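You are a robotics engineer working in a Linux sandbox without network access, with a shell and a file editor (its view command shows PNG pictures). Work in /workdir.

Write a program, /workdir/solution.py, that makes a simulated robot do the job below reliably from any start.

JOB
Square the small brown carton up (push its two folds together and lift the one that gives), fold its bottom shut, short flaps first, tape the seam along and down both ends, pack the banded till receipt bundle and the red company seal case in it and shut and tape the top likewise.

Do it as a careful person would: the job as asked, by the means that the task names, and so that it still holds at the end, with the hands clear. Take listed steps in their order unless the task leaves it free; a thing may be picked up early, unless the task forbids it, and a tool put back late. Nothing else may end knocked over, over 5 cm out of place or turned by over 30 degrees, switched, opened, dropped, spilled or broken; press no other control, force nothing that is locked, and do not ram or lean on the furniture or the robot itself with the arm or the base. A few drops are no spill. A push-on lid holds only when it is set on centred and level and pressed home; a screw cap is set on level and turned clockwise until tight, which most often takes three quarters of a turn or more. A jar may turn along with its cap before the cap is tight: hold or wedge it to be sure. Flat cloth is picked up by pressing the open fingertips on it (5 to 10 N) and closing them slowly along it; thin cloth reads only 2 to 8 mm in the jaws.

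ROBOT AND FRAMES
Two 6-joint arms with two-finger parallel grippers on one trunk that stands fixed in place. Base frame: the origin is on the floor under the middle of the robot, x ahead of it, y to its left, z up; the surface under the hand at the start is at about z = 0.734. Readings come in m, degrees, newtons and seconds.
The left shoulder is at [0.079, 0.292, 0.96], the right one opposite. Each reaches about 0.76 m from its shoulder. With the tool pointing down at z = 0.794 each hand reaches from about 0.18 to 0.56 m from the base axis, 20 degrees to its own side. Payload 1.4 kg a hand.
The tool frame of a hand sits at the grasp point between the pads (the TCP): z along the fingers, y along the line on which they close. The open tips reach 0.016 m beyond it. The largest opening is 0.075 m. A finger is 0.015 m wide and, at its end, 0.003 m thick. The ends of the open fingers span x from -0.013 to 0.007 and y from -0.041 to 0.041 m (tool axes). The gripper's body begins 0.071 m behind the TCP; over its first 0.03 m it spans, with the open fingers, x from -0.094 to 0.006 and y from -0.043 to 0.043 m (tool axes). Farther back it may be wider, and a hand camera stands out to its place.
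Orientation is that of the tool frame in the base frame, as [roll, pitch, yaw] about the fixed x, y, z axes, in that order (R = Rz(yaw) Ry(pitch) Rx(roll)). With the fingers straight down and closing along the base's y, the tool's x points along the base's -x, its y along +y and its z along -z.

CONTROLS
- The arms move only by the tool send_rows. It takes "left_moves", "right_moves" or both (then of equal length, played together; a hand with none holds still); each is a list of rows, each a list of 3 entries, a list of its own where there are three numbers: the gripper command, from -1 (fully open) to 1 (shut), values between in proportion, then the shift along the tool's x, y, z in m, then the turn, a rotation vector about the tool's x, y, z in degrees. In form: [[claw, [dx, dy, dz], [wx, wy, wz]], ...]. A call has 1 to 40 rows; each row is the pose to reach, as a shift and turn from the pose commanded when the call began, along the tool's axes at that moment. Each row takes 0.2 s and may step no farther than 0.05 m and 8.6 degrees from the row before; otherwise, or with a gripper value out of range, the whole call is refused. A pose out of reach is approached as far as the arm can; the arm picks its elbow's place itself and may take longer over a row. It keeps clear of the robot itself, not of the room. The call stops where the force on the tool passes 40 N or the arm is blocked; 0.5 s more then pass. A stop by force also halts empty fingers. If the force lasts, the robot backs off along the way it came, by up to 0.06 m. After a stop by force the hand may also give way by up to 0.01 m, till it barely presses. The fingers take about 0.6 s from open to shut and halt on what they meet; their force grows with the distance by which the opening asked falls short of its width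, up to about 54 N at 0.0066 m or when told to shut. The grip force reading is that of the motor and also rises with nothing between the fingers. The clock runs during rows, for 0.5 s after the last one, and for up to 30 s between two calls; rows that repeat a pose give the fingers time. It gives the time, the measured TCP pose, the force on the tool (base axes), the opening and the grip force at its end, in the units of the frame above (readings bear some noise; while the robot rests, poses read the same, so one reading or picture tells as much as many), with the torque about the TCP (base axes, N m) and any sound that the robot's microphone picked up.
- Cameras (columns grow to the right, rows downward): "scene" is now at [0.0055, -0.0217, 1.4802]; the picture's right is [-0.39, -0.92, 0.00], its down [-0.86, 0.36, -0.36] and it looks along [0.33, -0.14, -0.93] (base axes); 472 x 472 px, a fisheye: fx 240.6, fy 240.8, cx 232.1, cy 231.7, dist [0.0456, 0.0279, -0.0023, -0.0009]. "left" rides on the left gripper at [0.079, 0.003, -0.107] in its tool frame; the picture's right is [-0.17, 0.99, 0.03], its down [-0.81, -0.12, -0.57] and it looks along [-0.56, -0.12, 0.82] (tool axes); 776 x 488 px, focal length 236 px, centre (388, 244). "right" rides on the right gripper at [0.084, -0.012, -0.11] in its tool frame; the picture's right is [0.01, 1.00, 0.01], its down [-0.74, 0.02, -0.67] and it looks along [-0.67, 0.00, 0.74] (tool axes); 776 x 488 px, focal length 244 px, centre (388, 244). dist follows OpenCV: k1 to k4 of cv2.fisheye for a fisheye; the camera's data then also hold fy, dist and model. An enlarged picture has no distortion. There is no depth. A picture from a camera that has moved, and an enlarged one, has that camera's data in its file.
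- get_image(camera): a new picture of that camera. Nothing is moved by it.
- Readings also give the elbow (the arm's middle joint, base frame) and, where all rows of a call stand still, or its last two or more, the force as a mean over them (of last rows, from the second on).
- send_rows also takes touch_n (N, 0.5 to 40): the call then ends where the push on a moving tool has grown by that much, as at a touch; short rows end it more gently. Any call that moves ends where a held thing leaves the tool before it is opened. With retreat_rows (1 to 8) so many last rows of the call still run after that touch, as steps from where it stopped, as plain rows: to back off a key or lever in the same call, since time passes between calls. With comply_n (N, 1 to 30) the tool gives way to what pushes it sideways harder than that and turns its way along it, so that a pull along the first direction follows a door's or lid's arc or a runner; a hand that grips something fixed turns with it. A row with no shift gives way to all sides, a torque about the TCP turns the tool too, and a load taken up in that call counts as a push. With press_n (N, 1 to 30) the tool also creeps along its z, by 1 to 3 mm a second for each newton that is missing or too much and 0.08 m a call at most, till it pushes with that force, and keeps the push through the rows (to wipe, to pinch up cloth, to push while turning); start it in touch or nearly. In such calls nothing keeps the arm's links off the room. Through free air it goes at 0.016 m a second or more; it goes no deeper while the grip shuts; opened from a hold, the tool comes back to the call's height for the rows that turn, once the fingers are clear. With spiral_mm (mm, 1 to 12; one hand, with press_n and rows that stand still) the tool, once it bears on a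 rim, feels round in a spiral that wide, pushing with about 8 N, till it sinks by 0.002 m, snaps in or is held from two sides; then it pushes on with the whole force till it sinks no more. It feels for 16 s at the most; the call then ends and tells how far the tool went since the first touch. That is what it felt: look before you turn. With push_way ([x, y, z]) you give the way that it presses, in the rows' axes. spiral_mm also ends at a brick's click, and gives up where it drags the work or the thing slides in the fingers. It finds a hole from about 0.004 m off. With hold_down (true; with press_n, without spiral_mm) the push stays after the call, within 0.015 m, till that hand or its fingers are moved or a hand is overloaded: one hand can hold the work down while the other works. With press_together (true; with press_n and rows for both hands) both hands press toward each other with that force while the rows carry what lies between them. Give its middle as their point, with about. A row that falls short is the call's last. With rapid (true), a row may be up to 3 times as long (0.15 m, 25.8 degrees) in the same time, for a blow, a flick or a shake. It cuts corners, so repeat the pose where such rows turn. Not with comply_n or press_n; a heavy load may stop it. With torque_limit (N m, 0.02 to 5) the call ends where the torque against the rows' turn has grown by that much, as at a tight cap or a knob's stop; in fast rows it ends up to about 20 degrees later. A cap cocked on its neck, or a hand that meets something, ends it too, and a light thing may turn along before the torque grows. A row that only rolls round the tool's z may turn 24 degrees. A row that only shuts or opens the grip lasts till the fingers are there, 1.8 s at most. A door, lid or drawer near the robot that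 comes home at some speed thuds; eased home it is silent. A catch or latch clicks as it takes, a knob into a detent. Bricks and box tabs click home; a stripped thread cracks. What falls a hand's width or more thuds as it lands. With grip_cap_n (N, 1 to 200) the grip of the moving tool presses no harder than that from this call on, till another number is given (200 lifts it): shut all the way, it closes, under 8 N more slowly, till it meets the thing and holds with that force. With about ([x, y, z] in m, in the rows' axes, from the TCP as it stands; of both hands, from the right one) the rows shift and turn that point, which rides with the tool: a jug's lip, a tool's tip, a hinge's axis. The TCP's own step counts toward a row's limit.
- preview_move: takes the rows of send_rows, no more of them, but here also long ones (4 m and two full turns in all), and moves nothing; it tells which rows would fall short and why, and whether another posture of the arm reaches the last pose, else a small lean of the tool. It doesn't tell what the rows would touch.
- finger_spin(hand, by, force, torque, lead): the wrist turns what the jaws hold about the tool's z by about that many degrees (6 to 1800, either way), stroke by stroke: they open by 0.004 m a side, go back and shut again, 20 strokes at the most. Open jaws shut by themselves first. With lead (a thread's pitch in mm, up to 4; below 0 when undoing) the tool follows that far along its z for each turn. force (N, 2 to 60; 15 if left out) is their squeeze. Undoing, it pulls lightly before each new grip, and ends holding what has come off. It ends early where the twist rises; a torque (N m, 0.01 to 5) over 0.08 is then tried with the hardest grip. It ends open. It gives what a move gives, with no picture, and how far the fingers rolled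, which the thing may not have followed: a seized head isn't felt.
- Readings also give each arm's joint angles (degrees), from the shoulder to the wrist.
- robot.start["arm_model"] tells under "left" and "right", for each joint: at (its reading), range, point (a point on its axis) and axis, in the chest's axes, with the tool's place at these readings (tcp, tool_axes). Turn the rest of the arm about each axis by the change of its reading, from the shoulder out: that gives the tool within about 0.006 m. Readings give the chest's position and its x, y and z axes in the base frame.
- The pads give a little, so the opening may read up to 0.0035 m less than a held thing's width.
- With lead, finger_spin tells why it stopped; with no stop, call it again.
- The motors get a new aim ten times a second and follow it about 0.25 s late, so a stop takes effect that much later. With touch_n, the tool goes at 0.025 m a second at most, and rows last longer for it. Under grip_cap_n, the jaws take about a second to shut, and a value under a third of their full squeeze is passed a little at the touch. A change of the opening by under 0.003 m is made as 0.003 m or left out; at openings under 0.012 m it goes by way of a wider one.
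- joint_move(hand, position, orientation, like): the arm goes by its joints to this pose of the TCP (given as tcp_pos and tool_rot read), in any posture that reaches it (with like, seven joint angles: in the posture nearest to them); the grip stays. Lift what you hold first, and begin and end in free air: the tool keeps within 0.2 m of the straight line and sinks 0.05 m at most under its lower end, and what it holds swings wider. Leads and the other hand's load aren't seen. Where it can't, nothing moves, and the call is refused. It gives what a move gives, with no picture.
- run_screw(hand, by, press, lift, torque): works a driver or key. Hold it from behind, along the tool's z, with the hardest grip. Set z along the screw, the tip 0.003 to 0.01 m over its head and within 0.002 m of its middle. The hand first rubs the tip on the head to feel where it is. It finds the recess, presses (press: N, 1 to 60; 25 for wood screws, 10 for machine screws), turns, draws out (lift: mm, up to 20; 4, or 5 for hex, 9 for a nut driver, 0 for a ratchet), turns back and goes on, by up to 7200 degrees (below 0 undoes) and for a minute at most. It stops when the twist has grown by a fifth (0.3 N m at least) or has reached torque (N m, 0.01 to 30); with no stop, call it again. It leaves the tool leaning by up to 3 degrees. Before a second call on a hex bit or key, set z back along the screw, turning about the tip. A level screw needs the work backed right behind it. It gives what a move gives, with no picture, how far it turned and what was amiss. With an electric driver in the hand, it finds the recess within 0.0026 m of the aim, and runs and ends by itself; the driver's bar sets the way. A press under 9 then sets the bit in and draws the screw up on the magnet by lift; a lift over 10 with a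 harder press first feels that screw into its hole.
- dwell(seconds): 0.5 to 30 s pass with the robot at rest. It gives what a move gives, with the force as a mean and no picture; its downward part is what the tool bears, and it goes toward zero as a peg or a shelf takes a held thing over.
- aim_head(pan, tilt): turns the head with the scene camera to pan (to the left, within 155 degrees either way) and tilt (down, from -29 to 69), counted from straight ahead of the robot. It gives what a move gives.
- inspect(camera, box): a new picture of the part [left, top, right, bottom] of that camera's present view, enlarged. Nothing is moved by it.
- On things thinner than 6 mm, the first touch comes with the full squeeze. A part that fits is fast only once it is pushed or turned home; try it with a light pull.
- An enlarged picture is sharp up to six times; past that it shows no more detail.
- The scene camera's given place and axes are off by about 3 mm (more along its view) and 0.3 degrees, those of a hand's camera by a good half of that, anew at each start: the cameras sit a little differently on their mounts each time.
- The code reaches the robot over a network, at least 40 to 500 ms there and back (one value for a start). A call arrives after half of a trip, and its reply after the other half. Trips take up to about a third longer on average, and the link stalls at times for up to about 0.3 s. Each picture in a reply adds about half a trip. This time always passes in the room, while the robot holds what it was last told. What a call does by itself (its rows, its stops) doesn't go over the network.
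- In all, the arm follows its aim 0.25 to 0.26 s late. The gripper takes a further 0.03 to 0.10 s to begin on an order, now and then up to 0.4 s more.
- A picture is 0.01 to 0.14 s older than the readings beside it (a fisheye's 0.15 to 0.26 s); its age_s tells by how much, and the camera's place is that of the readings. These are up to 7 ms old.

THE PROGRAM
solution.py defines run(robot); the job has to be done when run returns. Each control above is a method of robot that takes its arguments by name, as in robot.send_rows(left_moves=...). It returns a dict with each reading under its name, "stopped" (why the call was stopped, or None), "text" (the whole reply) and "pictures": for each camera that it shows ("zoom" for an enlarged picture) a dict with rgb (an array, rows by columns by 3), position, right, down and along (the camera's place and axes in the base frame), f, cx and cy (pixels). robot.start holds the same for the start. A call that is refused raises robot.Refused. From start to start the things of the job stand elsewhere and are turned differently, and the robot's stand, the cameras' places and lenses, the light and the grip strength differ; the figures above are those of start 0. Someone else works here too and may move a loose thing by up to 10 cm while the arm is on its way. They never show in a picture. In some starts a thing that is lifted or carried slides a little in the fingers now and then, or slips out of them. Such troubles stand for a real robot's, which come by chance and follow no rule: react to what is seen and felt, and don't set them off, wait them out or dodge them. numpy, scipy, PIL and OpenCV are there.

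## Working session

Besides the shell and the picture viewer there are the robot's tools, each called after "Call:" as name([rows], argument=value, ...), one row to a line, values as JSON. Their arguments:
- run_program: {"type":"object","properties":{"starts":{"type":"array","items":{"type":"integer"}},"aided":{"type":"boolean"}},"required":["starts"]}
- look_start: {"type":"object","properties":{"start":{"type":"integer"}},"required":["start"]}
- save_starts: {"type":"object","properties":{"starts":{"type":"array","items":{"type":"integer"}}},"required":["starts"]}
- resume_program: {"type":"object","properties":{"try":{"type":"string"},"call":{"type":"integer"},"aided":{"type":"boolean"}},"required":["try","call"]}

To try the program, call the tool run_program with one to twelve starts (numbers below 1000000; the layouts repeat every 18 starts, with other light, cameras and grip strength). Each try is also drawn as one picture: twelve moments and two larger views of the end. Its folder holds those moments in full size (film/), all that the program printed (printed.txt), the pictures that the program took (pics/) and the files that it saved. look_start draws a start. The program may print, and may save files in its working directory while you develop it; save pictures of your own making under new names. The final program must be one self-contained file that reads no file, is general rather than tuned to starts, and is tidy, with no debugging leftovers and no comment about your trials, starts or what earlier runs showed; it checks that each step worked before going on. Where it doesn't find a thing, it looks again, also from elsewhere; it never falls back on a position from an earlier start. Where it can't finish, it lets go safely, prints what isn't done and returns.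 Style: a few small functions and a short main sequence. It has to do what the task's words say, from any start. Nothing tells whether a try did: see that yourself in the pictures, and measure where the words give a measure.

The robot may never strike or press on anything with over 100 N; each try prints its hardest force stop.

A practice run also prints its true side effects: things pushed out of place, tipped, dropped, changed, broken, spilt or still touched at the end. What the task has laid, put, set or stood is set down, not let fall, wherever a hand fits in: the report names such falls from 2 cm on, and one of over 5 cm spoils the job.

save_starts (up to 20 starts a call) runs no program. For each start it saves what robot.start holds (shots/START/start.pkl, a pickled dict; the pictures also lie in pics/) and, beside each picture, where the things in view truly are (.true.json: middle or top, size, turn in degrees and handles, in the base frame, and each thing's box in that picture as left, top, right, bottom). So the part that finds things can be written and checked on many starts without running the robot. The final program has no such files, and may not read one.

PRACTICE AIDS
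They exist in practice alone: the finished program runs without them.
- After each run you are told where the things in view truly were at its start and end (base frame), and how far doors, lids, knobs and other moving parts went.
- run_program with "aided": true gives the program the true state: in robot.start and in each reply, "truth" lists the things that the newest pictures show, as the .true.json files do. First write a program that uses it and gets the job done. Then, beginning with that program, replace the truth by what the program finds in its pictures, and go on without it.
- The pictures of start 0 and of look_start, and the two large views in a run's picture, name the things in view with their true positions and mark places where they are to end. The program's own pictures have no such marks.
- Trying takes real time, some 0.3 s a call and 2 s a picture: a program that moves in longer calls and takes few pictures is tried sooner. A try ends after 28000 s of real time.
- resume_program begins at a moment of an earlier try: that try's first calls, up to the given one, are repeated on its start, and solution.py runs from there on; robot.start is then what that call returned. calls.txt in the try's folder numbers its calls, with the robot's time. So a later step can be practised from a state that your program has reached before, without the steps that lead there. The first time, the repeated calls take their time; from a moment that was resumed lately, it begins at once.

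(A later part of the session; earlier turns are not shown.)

```bash
cd /workdir && cat dev/geo.py && cat dev/eye.py && cat dev/dbg2.py
```

```text
"""Erects a flat carton, tapes its bottom, packs two things into it and tapes its top."""
from itertools import product

import cv2
import numpy as np
from scipy.optimize import least_squares
from scipy.spatial.transform import Rotation

X, Y, Z = np.eye(3)
SIDES = ('left', 'right')
WIDE, TIP = 0.075, 0.016


class Trouble(Exception):
    """A step has not worked."""


# ---------------------------------------------------------------- poses

def unit(v):
    return np.asarray(v, float) / np.linalg.norm(v)


def rot(axis, deg):
    return cv2.Rodrigues(unit(axis) * np.radians(deg))[0]


def rotvec(R):
    return np.degrees(Rotation.from_matrix(R).as_rotvec())


def pose(p=(0, 0, 0), R=np.eye(3)):
    T = np.eye(4)
    T[:3, :3], T[:3, 3] = R, p
    return T


def nudge(d):
    """The pose of a shift in mm and a turn in degrees."""
    return pose(np.divide(d[:3], 1000), cv2.Rodrigues(np.radians(d[3:]))[0])


def axes(z, x):
    z = unit(z)
    x = unit(x - z * np.dot(x, z))
    return np.column_stack([x, np.cross(z, x), z])


def inv(T):
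    return pose(-T[:3, :3].T @ T[:3, 3], T[:3, :3].T)


def at(T, p):
    return np.asarray(p, float) @ T[:3, :3].T + T[:3, 3]


def shifted(T, d):
    return pose(T[:3, 3] + d, T[:3, :3])


def turned(T, point, axis, deg):
    R = rot(axis, deg)
    return pose(point + R @ (T[:3, 3] - point), R @ T[:3, :3])


def blend(A, B, t):
    turn = np.radians(rotvec(A[:3, :3].T @ B[:3, :3]))
    return pose(A[:3, 3] + t * (B[:3, 3] - A[:3, 3]), A[:3, :3] @ cv2.Rodrigues(t * turn)[0])


def gap(A, B):
    return np.linalg.norm(A[:3, 3] - B[:3, 3]), np.linalg.norm(rotvec(A[:3, :3].T @ B[:3, :3]))


def heading(v):
    return np.degrees(np.arctan2(v[1], v[0]))


# ---------------------------------------------------------------- arms

BASE = {'left': np.array([0.06, 0.3, 0.96]), 'right': np.array([0.06, -0.3, 0.96])}
LIMITS = np.array([[-148, 148], [-88, 118], [2, 175], [-88, 88], [-88, 88], [-118, 118]], float)
UPPER, FORE, BEND, WRIST, HAND = 0.264, 0.2523, 13.76, 0.074, np.array([0.0445, 0, 0.166])
STIFFNESS = np.array([80, 80, 80, 10, 10, 10])
LAG, SAG = np.array([0.45, 1.37, 0.98, 0.7, 1.0, 0.75]), np.array([0, 0.15, 0.15, 0.1, 0, 0])
PARKED = {'left': np.array([60, -10, 100, 80, 0, 0.]), 'right': np.array([-70, -10, 100, 80, 0, 0.])}


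def joints(side, T):
    """Joint angles (pan, shoulder, elbow, pitch, yaw, roll) and the stretch, 1 at the end of the reach."""
    R = T[:3, :3]
    w = T[:3, 3] - R @ HAND - BASE[side]
    pan = np.arctan2(w[1], w[0])
    out, across = np.array([np.cos(pan), np.sin(pan), 0]), np.array([-np.sin(pan), np.cos(pan), 0])
    pitch, yaw = np.arctan2(R[:, 2] @ out, R[2, 2]) % (2 * np.pi), np.arcsin(np.clip(R[:, 2] @ across, -1, 1))
    unrolled = out * np.cos(pitch) - Z * np.sin(pitch)
    roll = np.arctan2(-unrolled @ R[:, 1], unrolled @ R[:, 0])
    r, h = w @ out - 0.02 - WRIST * np.sin(pitch), w[2] - WRIST * np.cos(pitch)
    elbow = np.arccos(np.clip((r * r + h * h - UPPER ** 2 - FORE ** 2) / (2 * UPPER * FORE), -1, 1))
    shoulder = np.arctan2(r, h) - np.arctan2(FORE * np.sin(elbow), UPPER + FORE * np.cos(elbow))
    q = np.degrees([pan, shoulder, elbow, pitch - shoulder - elbow, yaw, roll]) + [0, 0, BEND, -BEND, 0, 0]
    return q, np.hypot(r, h) / (UPPER + FORE)


def tool(side, q):
    """The pose of the tool at these joint angles."""
    slopes = np.radians([q[1], q[1] + q[2] - BEND, q[1] + q[2] + q[3]])
    lengths, pan = np.array([UPPER, FORE, WRIST]), rot(Z, q[0])
    R = pan @ rot(Y, q[1] + q[2] + q[3]) @ rot(X, -q[4]) @ rot(Z, q[5])
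    return pose(BASE[side] + pan @ [0.02 + lengths @ np.sin(slopes), 0, lengths @ np.cos(slopes)] + R @ HAND, R)


def margin(side, T):
    """Degrees left to the nearest joint limit, or their like to the robot's own body; below 0 out of reach."""
    q, stretch = joints(side, T)
    x, _, z = at(T, [[0, 0, 0], [0.084, 0, -0.122], -HAND]).T
    body = (np.hypot(np.maximum(x - 0.14, 0), np.maximum(z - 0.9, 0)) - [0.05, 0.06, 0.11]).min()
    return min((q - LIMITS[:, 0]).min(), (LIMITS[:, 1] - q).min(), (0.99 - stretch) * 400, body * 400)


def loaded(side, T, force, point=(0, 0, TIP)):
    """The pose to ask for, so that the soft arm stands at T while this point of the tool pushes with the force."""
    q = joints(side, T)[0]
    lever = [(at(tool(side, q + d), point) - at(tool(side, q - d), point)) / np.radians(2) for d in np.eye(6)]
    return tool(side, q + np.degrees(np.dot(lever, force) / STIFFNESS))


def ease(side, way, enough=14):
    return min(enough, *(margin(side, T) for T in way))


def easiest(side, ways):
    """The first of the ways that lies well within reach, else the best."""
    return max(ways, key=lambda way: ease(side, way))


class Rig:
    """Both arms. Poses are true ones: the joints' zero errors, their friction and loads are made up for."""

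    def __init__(self, robot):
        self.robot, self.last, self.heard = robot, robot.dwell(seconds=0.5), ''
        self.zero = {s: np.zeros(6) for s in SIDES}
        self.lead = {s: np.zeros(6) for s in SIDES}
        self.jaws = {s: WIDE for s in SIDES}
        self.load = {s: None for s in SIDES}
        self.sent, self.goal = {}, {}
        for side in SIDES:
            self.restart(side)

    def reading(self, side):
        R = Rotation.from_euler('xyz', self.last[side + '_tool_rot'], degrees=True).as_matrix()
        return pose(self.last[side + '_tcp_pos'], R)

    def where(self, side):
        return tool(side, joints(side, self.reading(side))[0] + self.zero[side])

    def opening(self, side):
        return self.last[side + '_opening']

    def restart(self, side):
        """Makes the commanded pose a known one."""
        self.sent[side] = self.reading(side)
        try:
            self.last = self.robot.joint_move(hand=side, position=self.last[side + '_tcp_pos'],
                                              orientation=self.last[side + '_tool_rot'])
        except self.robot.Refused:
            pass
        self.goal[side], self.lead[side] = self.where(side), np.zeros(6)

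    def row(self, side, T):
        q = joints(side, T)[0]
        self.lead[side] = np.clip(self.lead[side] + 3 * (q - joints(side, self.goal[side])[0]), -LAG, LAG)
        self.goal[side] = T
        if self.load[side]:
            q = joints(side, loaded(side, T, *self.load[side]))[0]
        return tool(side, np.clip(q - self.zero[side] + self.lead[side] - SAG, *(LIMITS + [0.5, -0.5]).T))

    def send(self, aims):
        steps = {s: [inv(self.sent[s]) @ aim[s] for aim in aims] for s in aims[0]}
        rows = {s + '_moves': [[1 - 2 * self.jaws[s] / WIDE, D[:3, 3].tolist(), rotvec(D[:3, :3]).tolist()]
                               for D in steps[s]] for s in steps}
        self.last = self.robot.send_rows(**rows)
        self.sent.update(aims[-1])
        lines = self.last['text'].split('\n')
        self.heard += ' '.join(line for line in lines if line.startswith('heard'))
        trouble = self.last['stopped'] or next((line for line in lines if 'short by' in line), None)
        if trouble:
            for side in steps:
                self.restart(side)
            raise Trouble(trouble)

    def move(self, left=None, right=None, speed=0.15, spin=30):
        """Takes one hand or both through poses; lists of equal length are played together."""
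        ways = {s: list(np.reshape(w, (-1, 4, 4))) for s, w in zip(SIDES, (left, right)) if w is not None}
        ways = {s: [self.goal[s], *w, w[-1]] for s, w in ways.items()}
        aims = [{s: self.sent[s] for s in ways}]
        for i in range(min(map(len, ways.values())) - 1):
            count = int(np.max([np.divide(gap(*w[i:i + 2]), (speed / 5, spin / 5)) for w in ways.values()])) + 1
            for t in np.arange(1, count + 1) / count:
                old, new = aims[-1], {s: self.row(s, blend(*w[i:i + 2], t)) for s, w in ways.items()}
                parts = int(np.max([np.divide(gap(old[s], new[s]), (0.049, 8.4)) for s in ways])) + 1
                aims += [{s: blend(old[s], new[s], (k + 1) / parts) for s in ways} for k in range(parts)]
        for first in range(1, len(aims), 40):
            self.send(aims[first:first + 40])

    def swing(self, left=None, right=None):
        """Takes one hand or both to a pose by the joints."""
        ends = {s: (joints(s, self.goal[s])[0], joints(s, T)[0]) for s, T in zip(SIDES, (left, right)) if T is not None}
        self.move(**{s: [tool(s, q) for q in np.linspace(*ends[s], 9)[1:]] for s in ends}, speed=0.22, spin=40)

    def grip(self, **widths):
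        """Sets the jaws. Letting a thing go may end the call early, so it is then sent again."""
        self.jaws.update(widths)
        for _ in range(2):
            try:
                return self.send([{s: self.sent[s] for s in widths}] * 3)
            except Trouble:
                pass

    def park(self, *sides):
        self.swing(**{s: tool(s, PARKED[s]) for s in sides or SIDES})

# ---------------------------------------------------------------- shapes

LONG, SHORT, CARD, FLAP = 0.21, 0.15, 0.0037, 0.0755
HINGES = (0.0505, 0.0468, 0.0505, 0.0468)
UP, SHUT = (0, 0, 0, 0), (90, 90, 90, 90)


def block(corner, *edges):
    return corner + np.array(list(product((0, 1), repeat=3))) @ np.array(edges)


def carton_shape(skew=90, upper=UP, lower=UP):
    """Walls and flaps about the carton's middle: x runs along it, z toward the upper flaps."""
    across = rot(Z, skew) @ X * SHORT
    corners = [X * LONG * a / 2 + across * b / 2 for a, b in ((-1, -1), (1, -1), (1, 1), (-1, 1), (-1, -1))]
    pieces = []
    for a, b, hinge, *angles in zip(corners, corners[1:], HINGES, upper, lower):
        along = unit(b - a)
        out = np.cross(along, Z)
        pieces.append(block(a - Z * hinge, b - a, out * CARD, 2 * Z * hinge))
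        for end, angle in zip((1, -1), angles):
            R = rot(along, -end * angle)
            root = a + end * Z * hinge + along * 0.003 + (out - R @ out) * CARD / 2
            pieces.append(block(root, b - a - along * 0.006, R @ out * CARD, R @ Z * end * FLAP))
    return pieces


def lying(place, skew=90):
    """The pose of a carton that lies on a long wall at a place (x, y, table height, yaw)."""
    height = CARD + SHORT / 2 * np.sin(np.radians(skew))
    return pose(place[:3] + Z * height, rot(Z, place[3]) @ rot(X, 90))


def standing(place, height=0.0):
    return pose(place[:3] + Z * height, rot(Z, place[3]))


def placed(T, pieces):
    return [at(T, piece) for piece in pieces]


# ---------------------------------------------------------------- pictures

CELL = 0.004
GRID = np.stack(np.meshgrid(np.arange(0.0, 0.95, CELL), np.arange(-0.95, 0.65, CELL), indexing='ij'), -1)


def camera_pose(picture):
    return pose(picture['position'], np.column_stack([picture[k] for k in ('right', 'down', 'along')]))


def project(picture, points):
    x, y, z = np.moveaxis(at(inv(picture['pose']), points), -1, 0)
    scale = 1 / np.maximum(z, 0.01)
    if picture.get('model') == 'fisheye':
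        angle = np.arctan2(np.hypot(x, y), z)
        scale = angle * np.polyval([*picture['dist'][::-1], 1], angle ** 2) / (np.hypot(x, y) + 1e-9)
    return np.stack([picture['cx'] + picture['f'] * scale * x,
                     picture['cy'] + picture.get('fy', picture['f']) * scale * y], -1)


def sample(image, pixels):
    return cv2.remap(image, pixels.astype(np.float32), None, cv2.INTER_LINEAR)


def white_of(picture):
    pixels = picture['rgb'].reshape(-1, 3)
    least = pixels.min(1)
    return np.median(pixels[least >= np.percentile(least, 95)], 0)


def tints(picture):
    """Per pixel: how much redder than green, how much greener than blue, how bright."""
    rgb = cv2.GaussianBlur((picture['rgb'] / picture['white']).astype(np.float32), (0, 0), 0.7)
    r, g, b = np.moveaxis(np.log(rgb + 0.04), -1, 0)
    return r - g, g - b, rgb.mean(-1)


def all_of(*tests):
    return np.clip(0.5 + np.min(tests, 0) / 0.16, 0, 1)


def brown(picture):
    red, yellow, _ = tints(picture)
    return all_of(red + 0.05, yellow - 0.15, yellow - red + 0.1)


def green(picture):
    red, yellow, _ = tints(picture)
    return all_of(-red - 0.08, yellow + 0.05)


def silhouette(shape, pixel_sets):
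    mask = np.zeros(shape[:2], np.uint8)
    for pixels in pixel_sets:
        cv2.fillConvexPoly(mask, cv2.convexHull(np.round(pixels).astype(np.int32)), 1)
    return mask


def from_above(picture, image, level):
    return sample(image, project(picture, np.dstack([GRID, np.full(GRID.shape[:2], level)])))


def cells(points):
    return (points[..., :2] - GRID[0, 0])[..., ::-1] / CELL


def search(picture, colour, shape, guess, turns):
    """The place (x, y, table height, yaw, ...) anywhere on the table where the shape covers the colour best."""
    seen, eye, found = from_above(picture, colour(picture), guess[2]), picture['pose'][:3, 3], []
    for turn in turns:
        place = np.array(guess, float)
        place[3] += turn
        shadows = [cells(eye + (p - eye) * (guess[2] - eye[2]) / (p[:, 2:] - eye[2])) for p in shape(place)]
        corner = np.vstack(shadows).min(0) - 5
        mask = silhouette((np.vstack(shadows).max(0) - corner + 6).astype(int)[::-1], [s - corner for s in shadows])
        pattern = (2.0 * mask - cv2.dilate(mask, np.ones((9, 9)))).astype(np.float32)
        _, score, _, spot = cv2.minMaxLoc(cv2.matchTemplate(seen, pattern, cv2.TM_CCORR))
        place[:2] += (spot - corner)[::-1] * CELL * (eye[2] - np.vstack(shape(place))[:, 2].mean()) / (eye[2] - guess[2])
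        found.append((score / mask.sum(), place))
    return max(found, key=lambda f: f[0])


def outline(picture, pieces):
    """Points on the rim of the shape as it is seen: weights of its corners, and outward normals."""
    pixels = [project(picture, piece) for piece in pieces]
    mask, corners, first = silhouette(picture['rgb'].shape, pixels), np.vstack(pixels), 0
    pick, weights, normals = np.eye(len(corners)), [], []
    for piece in pixels:
        ring = first + cv2.convexHull(piece.astype(np.float32), returnPoints=False)[:, 0]
        first += len(piece)
        for a, b in zip(ring, np.roll(ring, -1)):
            edge = corners[b] - corners[a]
            count = min(int(np.hypot(*edge) / 6 + 0.3), 100)
            weights += [pick[a] + (pick[b] - pick[a]) * (k + 0.5) / count for k in range(count)]
            normals += [unit(edge[::-1] * [1, -1] + 1e-9)] * count
    weights, normals = np.array(weights), np.array(normals)
    outer = sample(1 - mask, (weights @ corners + 2 * normals)[None])[0] > 0
    return weights[outer], normals[outer]


def edges(picture, seen, pieces, reach):
    """Where the colour ends, near each point of the shape's rim that shows such an end."""
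    weights, normals = outline(picture, pieces)
    points, steps = project(picture, weights @ np.vstack(pieces)), np.arange(-reach - 4, reach + 5)
    profile = sample(seen, points[:, None] + normals[:, None] * steps[:, None])
    last = np.clip(np.cumsum(profile - 0.5, 1).argmax(1), 3, len(steps) - 5)
    near = np.take_along_axis(profile, last[:, None] + np.arange(-3, 5), 1)
    clear = near[:, :3].mean(1) - near[:, -3:].mean(1) > 0.4
    offsets = steps[last] - 1.5 + near[:, 2:6].sum(1)
    return weights[clear], normals[clear], (points + normals * offsets[:, None])[clear], len(points)


def misses(picture, pieces, found):
    weights, normals, targets, _ = found
    return ((project(picture, weights @ np.vstack(pieces)) - targets) * normals).sum(1)


def refine(views, colour, shape, guess, spread, reaches=(30, 14, 6)):
    """Fits numbers, within about their spread of the guess, till the shape's rim lies on the colour's in all views."""
    def numbers(x):
        return guess + x * spread

    def errors(x):
        pieces = shape(numbers(x))
        return np.concatenate([*(misses(v, pieces, f) for v, f in zip(views(numbers(x)), found)), *[x] * 8])

    x, seen = np.zeros(len(guess)), [colour(view) for view in views(guess)]
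    for reach in reaches:
        found = [edges(view, s, shape(numbers(x)), reach) for view, s in zip(views(numbers(x)), seen)]
        x = least_squares(errors, x, loss='cauchy', f_scale=reach / 5, max_nfev=12).x
    return numbers(x), (abs(errors(x)[:-8 * len(x)]) < 3).sum() / max(1, sum(f[3] for f in found))


class Eye:
    """The three cameras, with their poses corrected."""

    def __init__(self, rig):
        self.rig, self.robot = rig, rig.robot
        self.robot.aim_head(pan=-15, tilt=60)
        self.wide = {name: self.robot.get_image(camera=name)['pictures'][name] for name in ('scene', *SIDES)}
        self.mount = {s: inv(rig.reading(s)) @ camera_pose(self.wide[s]) for s in SIDES}
        self.white = {name: white_of(picture) for name, picture in self.wide.items()}
        self.fix = {name: np.zeros(6) for name in self.wide}

    def corrected(self, picture):
        name, T = picture['name'], camera_pose(picture)
        if name in SIDES:
            q = joints(name, T @ inv(self.mount[name]))[0]
            T = tool(name, q + self.rig.zero[name]) @ self.mount[name] @ nudge(self.fix[name])
        else:
            T = pose(T[:3, 3]) @ nudge(self.fix[name]) @ pose(R=T[:3, :3])
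        return dict(picture, pose=T, white=self.white[name])

    def picture(self, name='scene'):
        if name in SIDES:
            self.rig.last = self.robot.dwell(seconds=0.5)
        picture = self.robot.get_image(camera=name)['pictures'][name]
        return self.corrected(dict(picture, name=name))

    def zoom(self, points):
        wide = self.wide['scene']
        pixels = project(dict(wide, pose=camera_pose(wide)), points)
        half = np.ptp(pixels, axis=0).max() * 0.56 + 6
        middle = np.clip((pixels.min(0) + pixels.max(0)) / 2, half, len(wide['rgb']) - 1 - half)
        reply = self.robot.inspect(camera='scene', box=[int(v) for v in (*(middle - half), *(middle + half))])
        return self.corrected(dict(reply['pictures']['zoom'], name='scene'))

    def balance(self, pictures, pieces):
        """Sets a camera's white by the colour of the card."""
        card = [p['rgb'][silhouette(p['rgb'].shape, [project(p, q) for q in pieces]) > 0] for p in pictures]
        self.white[pictures[0]['name']] = np.median(np.vstack(card), 0) / [0.88, 0.76, 0.53]


def flat_carton(place):
    return placed(lying(place, 2), FLAT)


FLAT = carton_shape(2)


def survey_poses(eye, side, place, count=7):
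    """Postures, as unlike as may be, from which a hand's camera sees the whole flat carton."""
    choices, corners = [], np.vstack(flat_carton(place))
    for forward, sideways, roll, distance in product((-0.2, 0.15, 0.5, 1), (-1, -0.5, 0, 0.5, 1), range(90, 271, 30),
                                                     (0.26, 0.31, 0.38)):
        R = axes([forward, sideways, -1], rot(Z, roll) @ X)
        view = R @ unit([-0.45, 0, 1])
        T = pose(place[:3] - view * distance - R @ eye.mount[side][:3, 3], R)
        pixels = project(dict(eye.wide[side], pose=T @ eye.mount[side]), corners)
        if view[2] < -0.6 and pixels.min() > 5 and margin(side, T) > 10 and T[2, 3] > place[2] + 0.1:
            choices.append(joints(side, T)[0])
    chosen = [PARKED[side]]
    while len(chosen) <= count:
        chosen.append(max(choices, key=lambda q: np.linalg.norm(q - np.array(chosen), axis=1).min()))
    return [tool(side, q) for q in sorted(chosen[1:], key=lambda q: q[5])]


def survey(rig, eye, place):
    pictures = [eye.zoom(np.vstack(flat_carton(place)))]
    for side in SIDES:
        for T in survey_poses(eye, side, place):
            rig.swing(**{side: T})
            pictures.append(eye.picture(side))
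        rig.park(side)
    return pictures


def calibrate(rig, eye, pictures, place):
    """Finds the joints' zero errors, the cameras' errors and the table's height from views of the flat carton."""
    def views(x):
        rig.zero.update(left=x[4:10], right=x[10:16])
        eye.fix.update(left=x[16:22], right=x[22:28], scene=x[28:34])
        return [eye.corrected(p) for p in pictures]

    for name in eye.wide:
        eye.balance([p for p in pictures if p['name'] == name], flat_carton(place))
    spread = np.r_[0.02, 0.02, 0.012, 5, [3] * 12, np.repeat([1.2, 0.12, 1.2, 0.12, 3, 0.25], 3)]
    x, share = refine(views, brown, flat_carton, np.r_[place, np.zeros(30)], spread, (70, 35, 14, 6))
    views(x)
    return x[:4], share
import pickle,time
np.set_printoptions(precision=4, suppress=True, linewidth=200)
TRUTH={}
class Spy:
    def __init__(s,r): s.r=r; s.start=r.start; s.Refused=r.Refused; s.note(r.start)
    def note(s,r):
        for t in r.get('truth',[]): TRUTH[t['name'].replace('small brown carton','c').strip()]=t
        s.fresh={t['name'].replace('small brown carton','c').strip():t for t in r.get('truth',[])}
        return r
    def __getattr__(s,n): return lambda **k: s.note(getattr(s.r,n)(**k))
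def errs(g,sides=SIDES):
    return ' '.join('%s e%s F%s'%(s[0],np.round((g.where(s)[:3,3]-g.goal[s][:3,3])*1000).astype(int),np.round(g.last[s+'_force']).astype(int)) for s in sides)
def brief(robot):
    o=[]; T=robot.fresh
    for n,t in sorted(T.items()):
        if 'wall' in n and n!=max(k for k in T if 'wall' in k): continue
        if 'now' in t and 'flap' in n and abs(t['now'])<3: continue
        if 'now' in t: o.append('%s=%.0f' % (''.join(w[0] for w in n.split()[1:]).upper(), t['now']))
        elif n=='c': o.append('%s y%s t%s' % (t['centre'], t['yaw'], t.get('tilt')))
    return ' '.join(o)
```

```bash
cd /workdir && for f in e19 e7 e8 e10 e12; do echo "=== $f"; cat dev/$f.py; done; cat dev/dbg.py
```

```text
=== e19
def pad(side,p,n,tilt,op,F=(0,0,0),beta=0):
    """outer finger's pad edge at p, pushing along n"""
    w=np.cross(Z,n); w=w*np.sign(w@X)
    R=rot(np.cross(Z,w),-beta)@rot(np.cross(n,Z),tilt)@axes(-Z,-w)
    return loaded(side,pose(p-R[:,2]*.016+R[:,1]*np.sign(R[:,1]@n)*op/2,R),F,p)
def run(robot):
    g=rig12(robot); C=pose([.396,0,.736],rot(Z,-90)); u,v=C[:3,0],C[:3,1]; mid=at(C,[.075,0,0])
    if hasattr(robot,'aim_head'): g.aim(mid)
    for (lt,lo),(rt,ro) in [((52,0),(52,0)),((52,0),(52,.003)),((52,0),(52,.007)),((45,0),(52,.005))]:
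        L=lambda o,h=0,F=0,N=0: pad('left',at(C,[-.107-o,0,.002+h]),u,lt,lo,u*F-Z*N)
        R=lambda o,h=0,F=0,N=0: pad('right',at(C,[.257+o+ro*.6,0,.002+h]),-u,rt,ro,-u*F-Z*N)
        g.swing(L(.015,.03),R(.015,.03),grips=dict(left=claw(lo),right=claw(ro)))
        g.move([L(.015),L(.015,N=2),L(0,N=2)],[R(.015),R(.015,N=2),R(0,N=2)],speed=.05); print((lt,lo),(rt,ro),errs(g),g.opening('right')); 
        for F,h in ((6,0),(8,.03),(11,.03),(14,.03),(17,.03),(20,.03)):
            g.move(L(0,0,F,2),R(0,h,F,2 if h==0 else F*.1),speed=.04); t=truth(g.last).get('c',{})
            print('  ',F,h,wall(g.last),t.get('tilt'),*[(at(inv(C)@g.where(s),[0,sg*o/2,.016])*1000).round() for s,o,sg in (('left',lo,1),('right',ro,-1))],g.force('right').round(),g.opening('right'))
            if F==8 and hasattr(robot,'inspect'):
                for s in SIDES: robot.inspect(camera=s,box=[360,170,450,260])
            if (wall(g.last) or 0)>5: break
        g.move([L(0,F=6),L(0),L(.015),L(.015,.03)],[R(0,.01,F=6),R(0,.003),R(.015),R(.015,.03)],speed=.05)
        t=truth(g.last).get('c')
        if t: C=pose([*t['centre'][:2],.736],rot(Z,t['yaw'])); u,v=C[:3,0],C[:3,1]; print('free',wall(g.last))
=== e7
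z0=0.736
def HP(t,back=0,up=0,beta=50,c0=np.array([.412,.023]),c1=np.array([.38,-.06]),y0=-85,y1=-90,sg=1,al=45):
    u=rot(Z,y0+(y1-y0)*t)@X; v=np.cross(Z,u); R=rot(-u,90*t); a=np.radians(90*t)
    c=np.array([*(c0+(c1-c0)*t),z0+0.079*np.cos(a)+0.126*np.sin(a)+up])
    b=np.radians(beta); d=v*np.cos(b)-u*np.sin(b)
    F=rot(-u,al*(1-t))
    return pose(c+R@(-v*(0.108+back)+Z*0.077),R@F@axes(d,sg*np.cross(d,Z)))
def run(robot):
    g=rig12(robot); c=[.38,0,.85]
    g.move(grips=dict(right=claw(.06)))
    g.swing(right=HP(0,0.04,0.1))
    g.move(right=[HP(0,0.04),HP(0)],speed=0.08); look(g,c)
    g.move(grips=dict(right=SHUT),rest=3); print(errs(g),g.opening('right')); look(g,c)
    for a,b in ((0,.33),(.33,.66),(.66,1)):
        g.move(right=[HP(t,0,0.0) for t in np.linspace(a,b,5)],speed=0.08); print(errs(g)); look(g,c)
    g.move(right=HP(1,0,0.04),speed=0.04); look(g,c)
    g.move(right=HP(1,0,0),speed=0.04); look(g,c)
    g.move(grips=dict(right=claw(.03)),rest=3)
    g.move(right=HP(1,0.06),speed=0.06); look(g,c)
=== e8
z0=0.736
def lean(p,n,d,tilt,op=0):
    t=np.radians(tilt); z=n*np.sin(t)+d*np.cos(t); x=np.cross(n,d)
    return tip(p+(n*np.cos(t)-d*np.sin(t))*op/2,z,x*np.sign(x@np.cross(Y,d)))
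def run(robot):
    g=rig12(robot); c1=np.array([.388,-.03,.863]); u=-Y
    def both(seq,**k):
        return g.move([h[0] for h in seq],[h[1] for h in seq],**k)
    def flap(a,op=0,r=0.055,up=0):
        t=np.interp(a,[0,140],[25,22]); a=np.radians(a)
        return [lean(c1+Z*(up+0.047+r*np.cos(a))-sg*u*(0.107-r*np.sin(a)),sg*u,-Z,t,op) for sg in (1,-1)]
    def sq(th,up=0):
        return [pose(c1+Z*(0.11+up)-sg*u*0.107,rot(Z,th-90)@rot(Y,-22)@axes(-Z,-X)) for sg in (1,-1)]
    g.move(grips=dict(left=claw(.04),right=claw(.04)))
    g.move(right=shifted(g.goal['right'],[-.03,-.03,.03]),left=shifted(g.goal['left'],[0,0,.18])); g.swing(*sq(72,0.06)); print(errs(g)); brief(g.last); both([sq(72)]); g.move(grips=dict(left=SHUT,right=SHUT),rest=3); look(g,c1)
    for th in (90,140,90):
        both([sq(th)]); print(th,errs(g)); brief(g.last)
    g.move(grips=dict(left=claw(.03),right=claw(.03)),rest=3); look(g,c1)
    if abs(wall(g.seen)-90)>8: return
    op=.03
    both([flap(a,op) for a in np.linspace(-5,30,5)],speed=0.05); print(errs(g)); look(g,c1)
    both([flap(a,op) for a in np.linspace(30,60,5)],speed=0.05); print(errs(g)); look(g,c1)
    a0=60
    for a1 in (90,120,140):
        both([flap(a,op) for a in np.linspace(a0,a1,12)],speed=0.06); print(a1,errs(g)); look(g,c1)
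        a0=a1-70
        both([flap(a,op) for a in np.linspace(a1,a0,8)],speed=0.08); look(g,c1)
=== e10
z0=0.736
def lean(side,p,n,tilt,op=0,pitch=12,sg=None):
    t=np.radians(tilt); z=n*np.sin(t)-Z*np.cos(t); y=n*np.cos(t)+Z*np.sin(t); x=np.cross(n,Z)
    x=x*(sg or np.sign(-x@X)); Rs=[axes(z,x)@rot(Y,-k) for k in range(pitch,60,2)]
    return easiest(side,[pose(p+y*op/2-R[:,2]*.016,R) for R in Rs])
c1=np.array([.39,-.05,.863]); u=rot(Z,-45)@X; v=np.cross(Z,u)
def sq(c,yaw):
    return [pose(c+Z*0.11-sg*rot(Z,yaw)@X*0.107,rot(Z,yaw+90)@rot(Y,-22)@axes(-Z,-X)) for sg in (1,-1)]
def flap(a,n,half,h,r=0.055,op=.03,up=0,off=0,F=0,tilt=24):
    a=np.radians(a); w=np.cross(n,Z); w=w*np.sign(-w@X)
    return [loaded(s,lean(s,c1+w*off+Z*(up+h+r*np.cos(a))-sg*n*(half-r*np.sin(a)),sg*n,tilt,op),F*(sg*n*np.cos(a)-Z*np.sin(a))) for s,sg in zip(SIDES,(1,-1))]
def run(robot):
    g=rig12(robot)
    def both(seq,**k):
        return g.move([h[0] for h in seq],[h[1] for h in seq],**k)
    c1[:2]=[.383,-.049]
    def step(seq,**k):
        both(seq,**k); print(errs(g)); rec(g); look(g,c1)
    S=lambda a,**k: flap(a,u,.107-np.interp(a,[90,170],[0,.006]),.047,r=np.interp(a,[50,150],[.06,.035]),tilt=np.interp(a,[90,160],[20,0]),op=0,**k)
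    g.move(grips=dict(left=SHUT,right=SHUT))
    for a1 in (135,135,150,165,180):
        both([S(a,F=3) for a in np.linspace(70,a1,8)],speed=0.05); print(a1,errs(g)); look(g,c1)
        both([S(a) for a in np.linspace(a1,55,8)],speed=0.08); brief(g.last)
        if truth(g.last)['c right bottom flap']['now']>92: break
    look(g,c1)
=== e12
z0=0.736
def on_flap(hinge,n,w,a,b,op=0,r=.053,beta=25):
    k=np.cross(Z,n); A,B=rot(k,a),rot(k,b)
    R=B@rot(np.cross(Z,w),-beta)@axes(-Z,-w)
    return pose(hinge+A@Z*r-R[:,2]*.016+B@n*op/2,R)
PARK={s:links(s,np.array([sg*50,0,100,75,0,0.]))[1] for s,sg in zip(SIDES,(1,-1))}
def run(robot):
    g=rig12(robot); c=np.array([.385,-.043,.863])
    g.move(*[shifted(g.goal[s],Z*.05) for s in SIDES]); g.swing(right=PARK['right'],speed=.25,spin=40)
    for sg,a0 in ((1,-12),(-1,0)):
        look(g,c); B=true_box(g,pose(c,rot(Z,-42))); u,v=B[:3,0],B[:3,1]
        H=lambda *a,**k: on_flap(at(B,[-.01,sg*.075,.050]),-sg*v,u,*a,**k)
        g.move(left=[shifted(H(a0,a0),Z*.05)],grips=dict(left=claw(.05)))
        g.move(left=H(a0,a0),speed=.08)
        g.move(grips=dict(left=SHUT),rest=2); print(errs(g,['left']),g.opening('left'))
        for a in ([0,5,10,15,20,25,30,38,46,30,15,0,10,20,30,46,20] if sg>0 else [20,46,20]):
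            g.move(left=H(a,a),spin=20); T=truth(g.last).get('c back bottom flap',{})
            print(a,T.get('now'),'%.2f'%(np.array(g.last['left_torque'])@u),end=' | ')
        print()
        g.move(grips=dict(left=claw(.03))); g.move(left=[H(20,20,r=.11),H(0,0,r=.12)])
    look(g,c); B=true_box(g,pose(c,rot(Z,-42))); u,v=B[:3,0],B[:3,1]
    def L(a,F=0,up=0):
        b=np.radians(a); r=np.interp(a,[30,90],[.06,.05]); o=[]
        for s,sg in zip(SIDES,(1,-1)):
            T=shifted(on_flap(at(B,[0,sg*.077,.053]),-sg*v,u,a,-np.interp(a,[20,90],[45,35]),r=r,beta=30 if sg>0 else 0),Z*up)
            o.append(loaded(s,T,F*(-sg*v*np.cos(b)-Z*np.sin(b)),at(T,[0,0,.016])))
        return o
    def both(seq,**k):
        g.move([h[0] for h in seq],[h[1] for h in seq],**k); print(errs(g)); look(g,c)
    g.swing(*L(-10,up=.05),grips=dict(left=SHUT,right=SHUT))
    both([L(-10)]); both([L(15),L(30,3),L(45,4)],speed=.05); both([L(60,4),L(75,4),L(90,6)],speed=.05)
    both([L(60),L(30),L(10,up=.05)]);g.swing(right=PARK['right'],speed=.25,spin=40)
    B=true_box(g,pose(c,rot(Z,-42))); u,v=B[:3,0],B[:3,1]
    P=on_flap(at(B,[-.06,0,.054]),v,u,0,0,r=0,beta=30)
    g.move(left=shifted(P,Z*.08),grips=dict(left=OPEN))
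    g.move(left=loaded('left',P,-Z*10),speed=.05); print(errs(g,['left'])); look(g,c)
np.set_printoptions(precision=4, suppress=True, linewidth=200)
def show(g, tag='', sides=SIDES):
    for s in sides:
        T = g.where(s); C = g.goal[s]
        print(tag, s[0], 't%.0f' % g.last['clock'], 'p', T[:3,3], 'err', np.round((T[:3,3]-C[:3,3])*1000,1), np.round(rotvec(T[:3,:3]@C[:3,:3].T),1), 'F', g.force(s), 'op', g.opening(s), g.last[s+'_grip_force'], g.last['stopped'] or '')
    for l in g.last['text'].split('\n'):
        if not l.startswith(('left_','right_','clock','chest','head','left joints','right joints')): print('    >>', l)
def truth(r):
    return {t['name'].replace('small brown carton','c').strip(): t for t in r.get('truth', [])}
GUNINFO=False
def brief(r):
    o=[]
    for n,t in sorted(truth(r).items()):
        if 'now' in t and n in ('c left wall','c back wall') and 'c right wall' in truth(r): continue
        if 'now' in t and 'top' in n and abs(t['now'])<3: continue
        if 'now' in t: o.append('%s=%.0f' % (''.join(w[0] for w in n.split()[1:]).upper(), t['now']))
        elif n=='c' or ('gun' in n and GUNINFO): o.append('%s %s y%s t%s' % (n[-3:], t['centre'], t['yaw'], t.get('tilt')))
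    print('   T:', ' '.join(o))

def rig12(robot):
    if 'left_tcp_pos' not in robot.start: robot.start.update(robot.dwell(seconds=0.5))
    g=Rig(robot); g.zero={'left':np.array([-.4,2,-3.8,4.8,2.1,3.1]),'right':np.array([-1.8,.8,-.4,1.4,2.8,-3.6])}
    for s in SIDES:
        g.grip[s]=claw(g.opening(s)) if g.last[s+'_grip_force']<3 else SHUT
        g.restart(s)
    return g
def tip(p,z,x):
    R=axes(z,x); return pose(np.asarray(p)-R[:,2]*0.016,R)
def look(g,p,r=0.25):
    g.zoom(np.asarray(p),r); brief(g.seen)
import pickle
LOG=[]
def rec(g,tag=''):
    for s in SIDES: LOG.append((tag,s,joints(s,g.sent[s])[0],joints(s,g.reading(s))[0],g.force(s),np.array(g.last[s+'_torque'])))
    pickle.dump(LOG,open('log.pkl','wb'))
def wall(r):
    T=truth(r)
    for n,f in (('c right wall',lambda a:a),('c left wall',lambda a:a),('c back wall',lambda a:180-a)):
        if n in T: return round(f(T[n]['now']),1)
def errs(g,sides=SIDES):
    return ' '.join('%s e%s F%s'%(s[0],np.round((g.where(s)[:3,3]-g.goal[s][:3,3])*1000).astype(int),np.round(g.force(s)).astype(int)) for s in sides)
def hand_pts(side,T,op=0.075):
    """spheres x,y,z,r"""
    P=[]
    for sy in (1,-1):
        o=op/2
        for z,x0,w in ((.016,-.008,.002),(0,-.019,.0045),(-.015,-.03,.007),(-.03,-.04,.013),(-.05,-.06,.022),(-.065,-.094,.026)):
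            P+=[(.006,sy*(o+min(w,.008)),z,0),(x0,sy*(o+min(w,.008)),z,0),((x0+.006)/2,sy*(o+w),z,0)]
        P+=[(x,sy*.045,z,0) for x in (.006,-.044,-.094) for z in (-.071,-.1)]
    P+=[(-.0445,0,z,.029) for z in (-.12,-.14,-.166)]+[(.084,0,-.122,.016),(.04,0,-.115,.008)]
    P=np.array(P,float); P[:,:3]=at(T,P[:,:3])
    s,e,p,w=links(side,joints(side,T)[0])[0]
    A=[(*(p+(w-p)*t),.035) for t in (0,.5,1)]+[(*(e+(p-e)*t),.035) for t in (0,.25,.5,.75)]+[(*(s+(e-s)*t),.04) for t in (.5,.75)]
    return np.vstack([P,A])
def low(side,T,op=0.075):
    P=hand_pts(side,T,op); return (P[:,2]-P[:,3]).min()
def true_box(g,default=None):
    """frame at body centre, x along the seam"""
    if not hasattr(g,'seen'): return default
    c=truth(g.seen)['c']; R=rot(Z,c['yaw'])
    return pose(np.array(c['centre'])+R[:,1]*.075,R)
def heard(g):
    return '; '.join(l for l in g.reply['text'].split('\n') if l.startswith(('heard','the ')))
```

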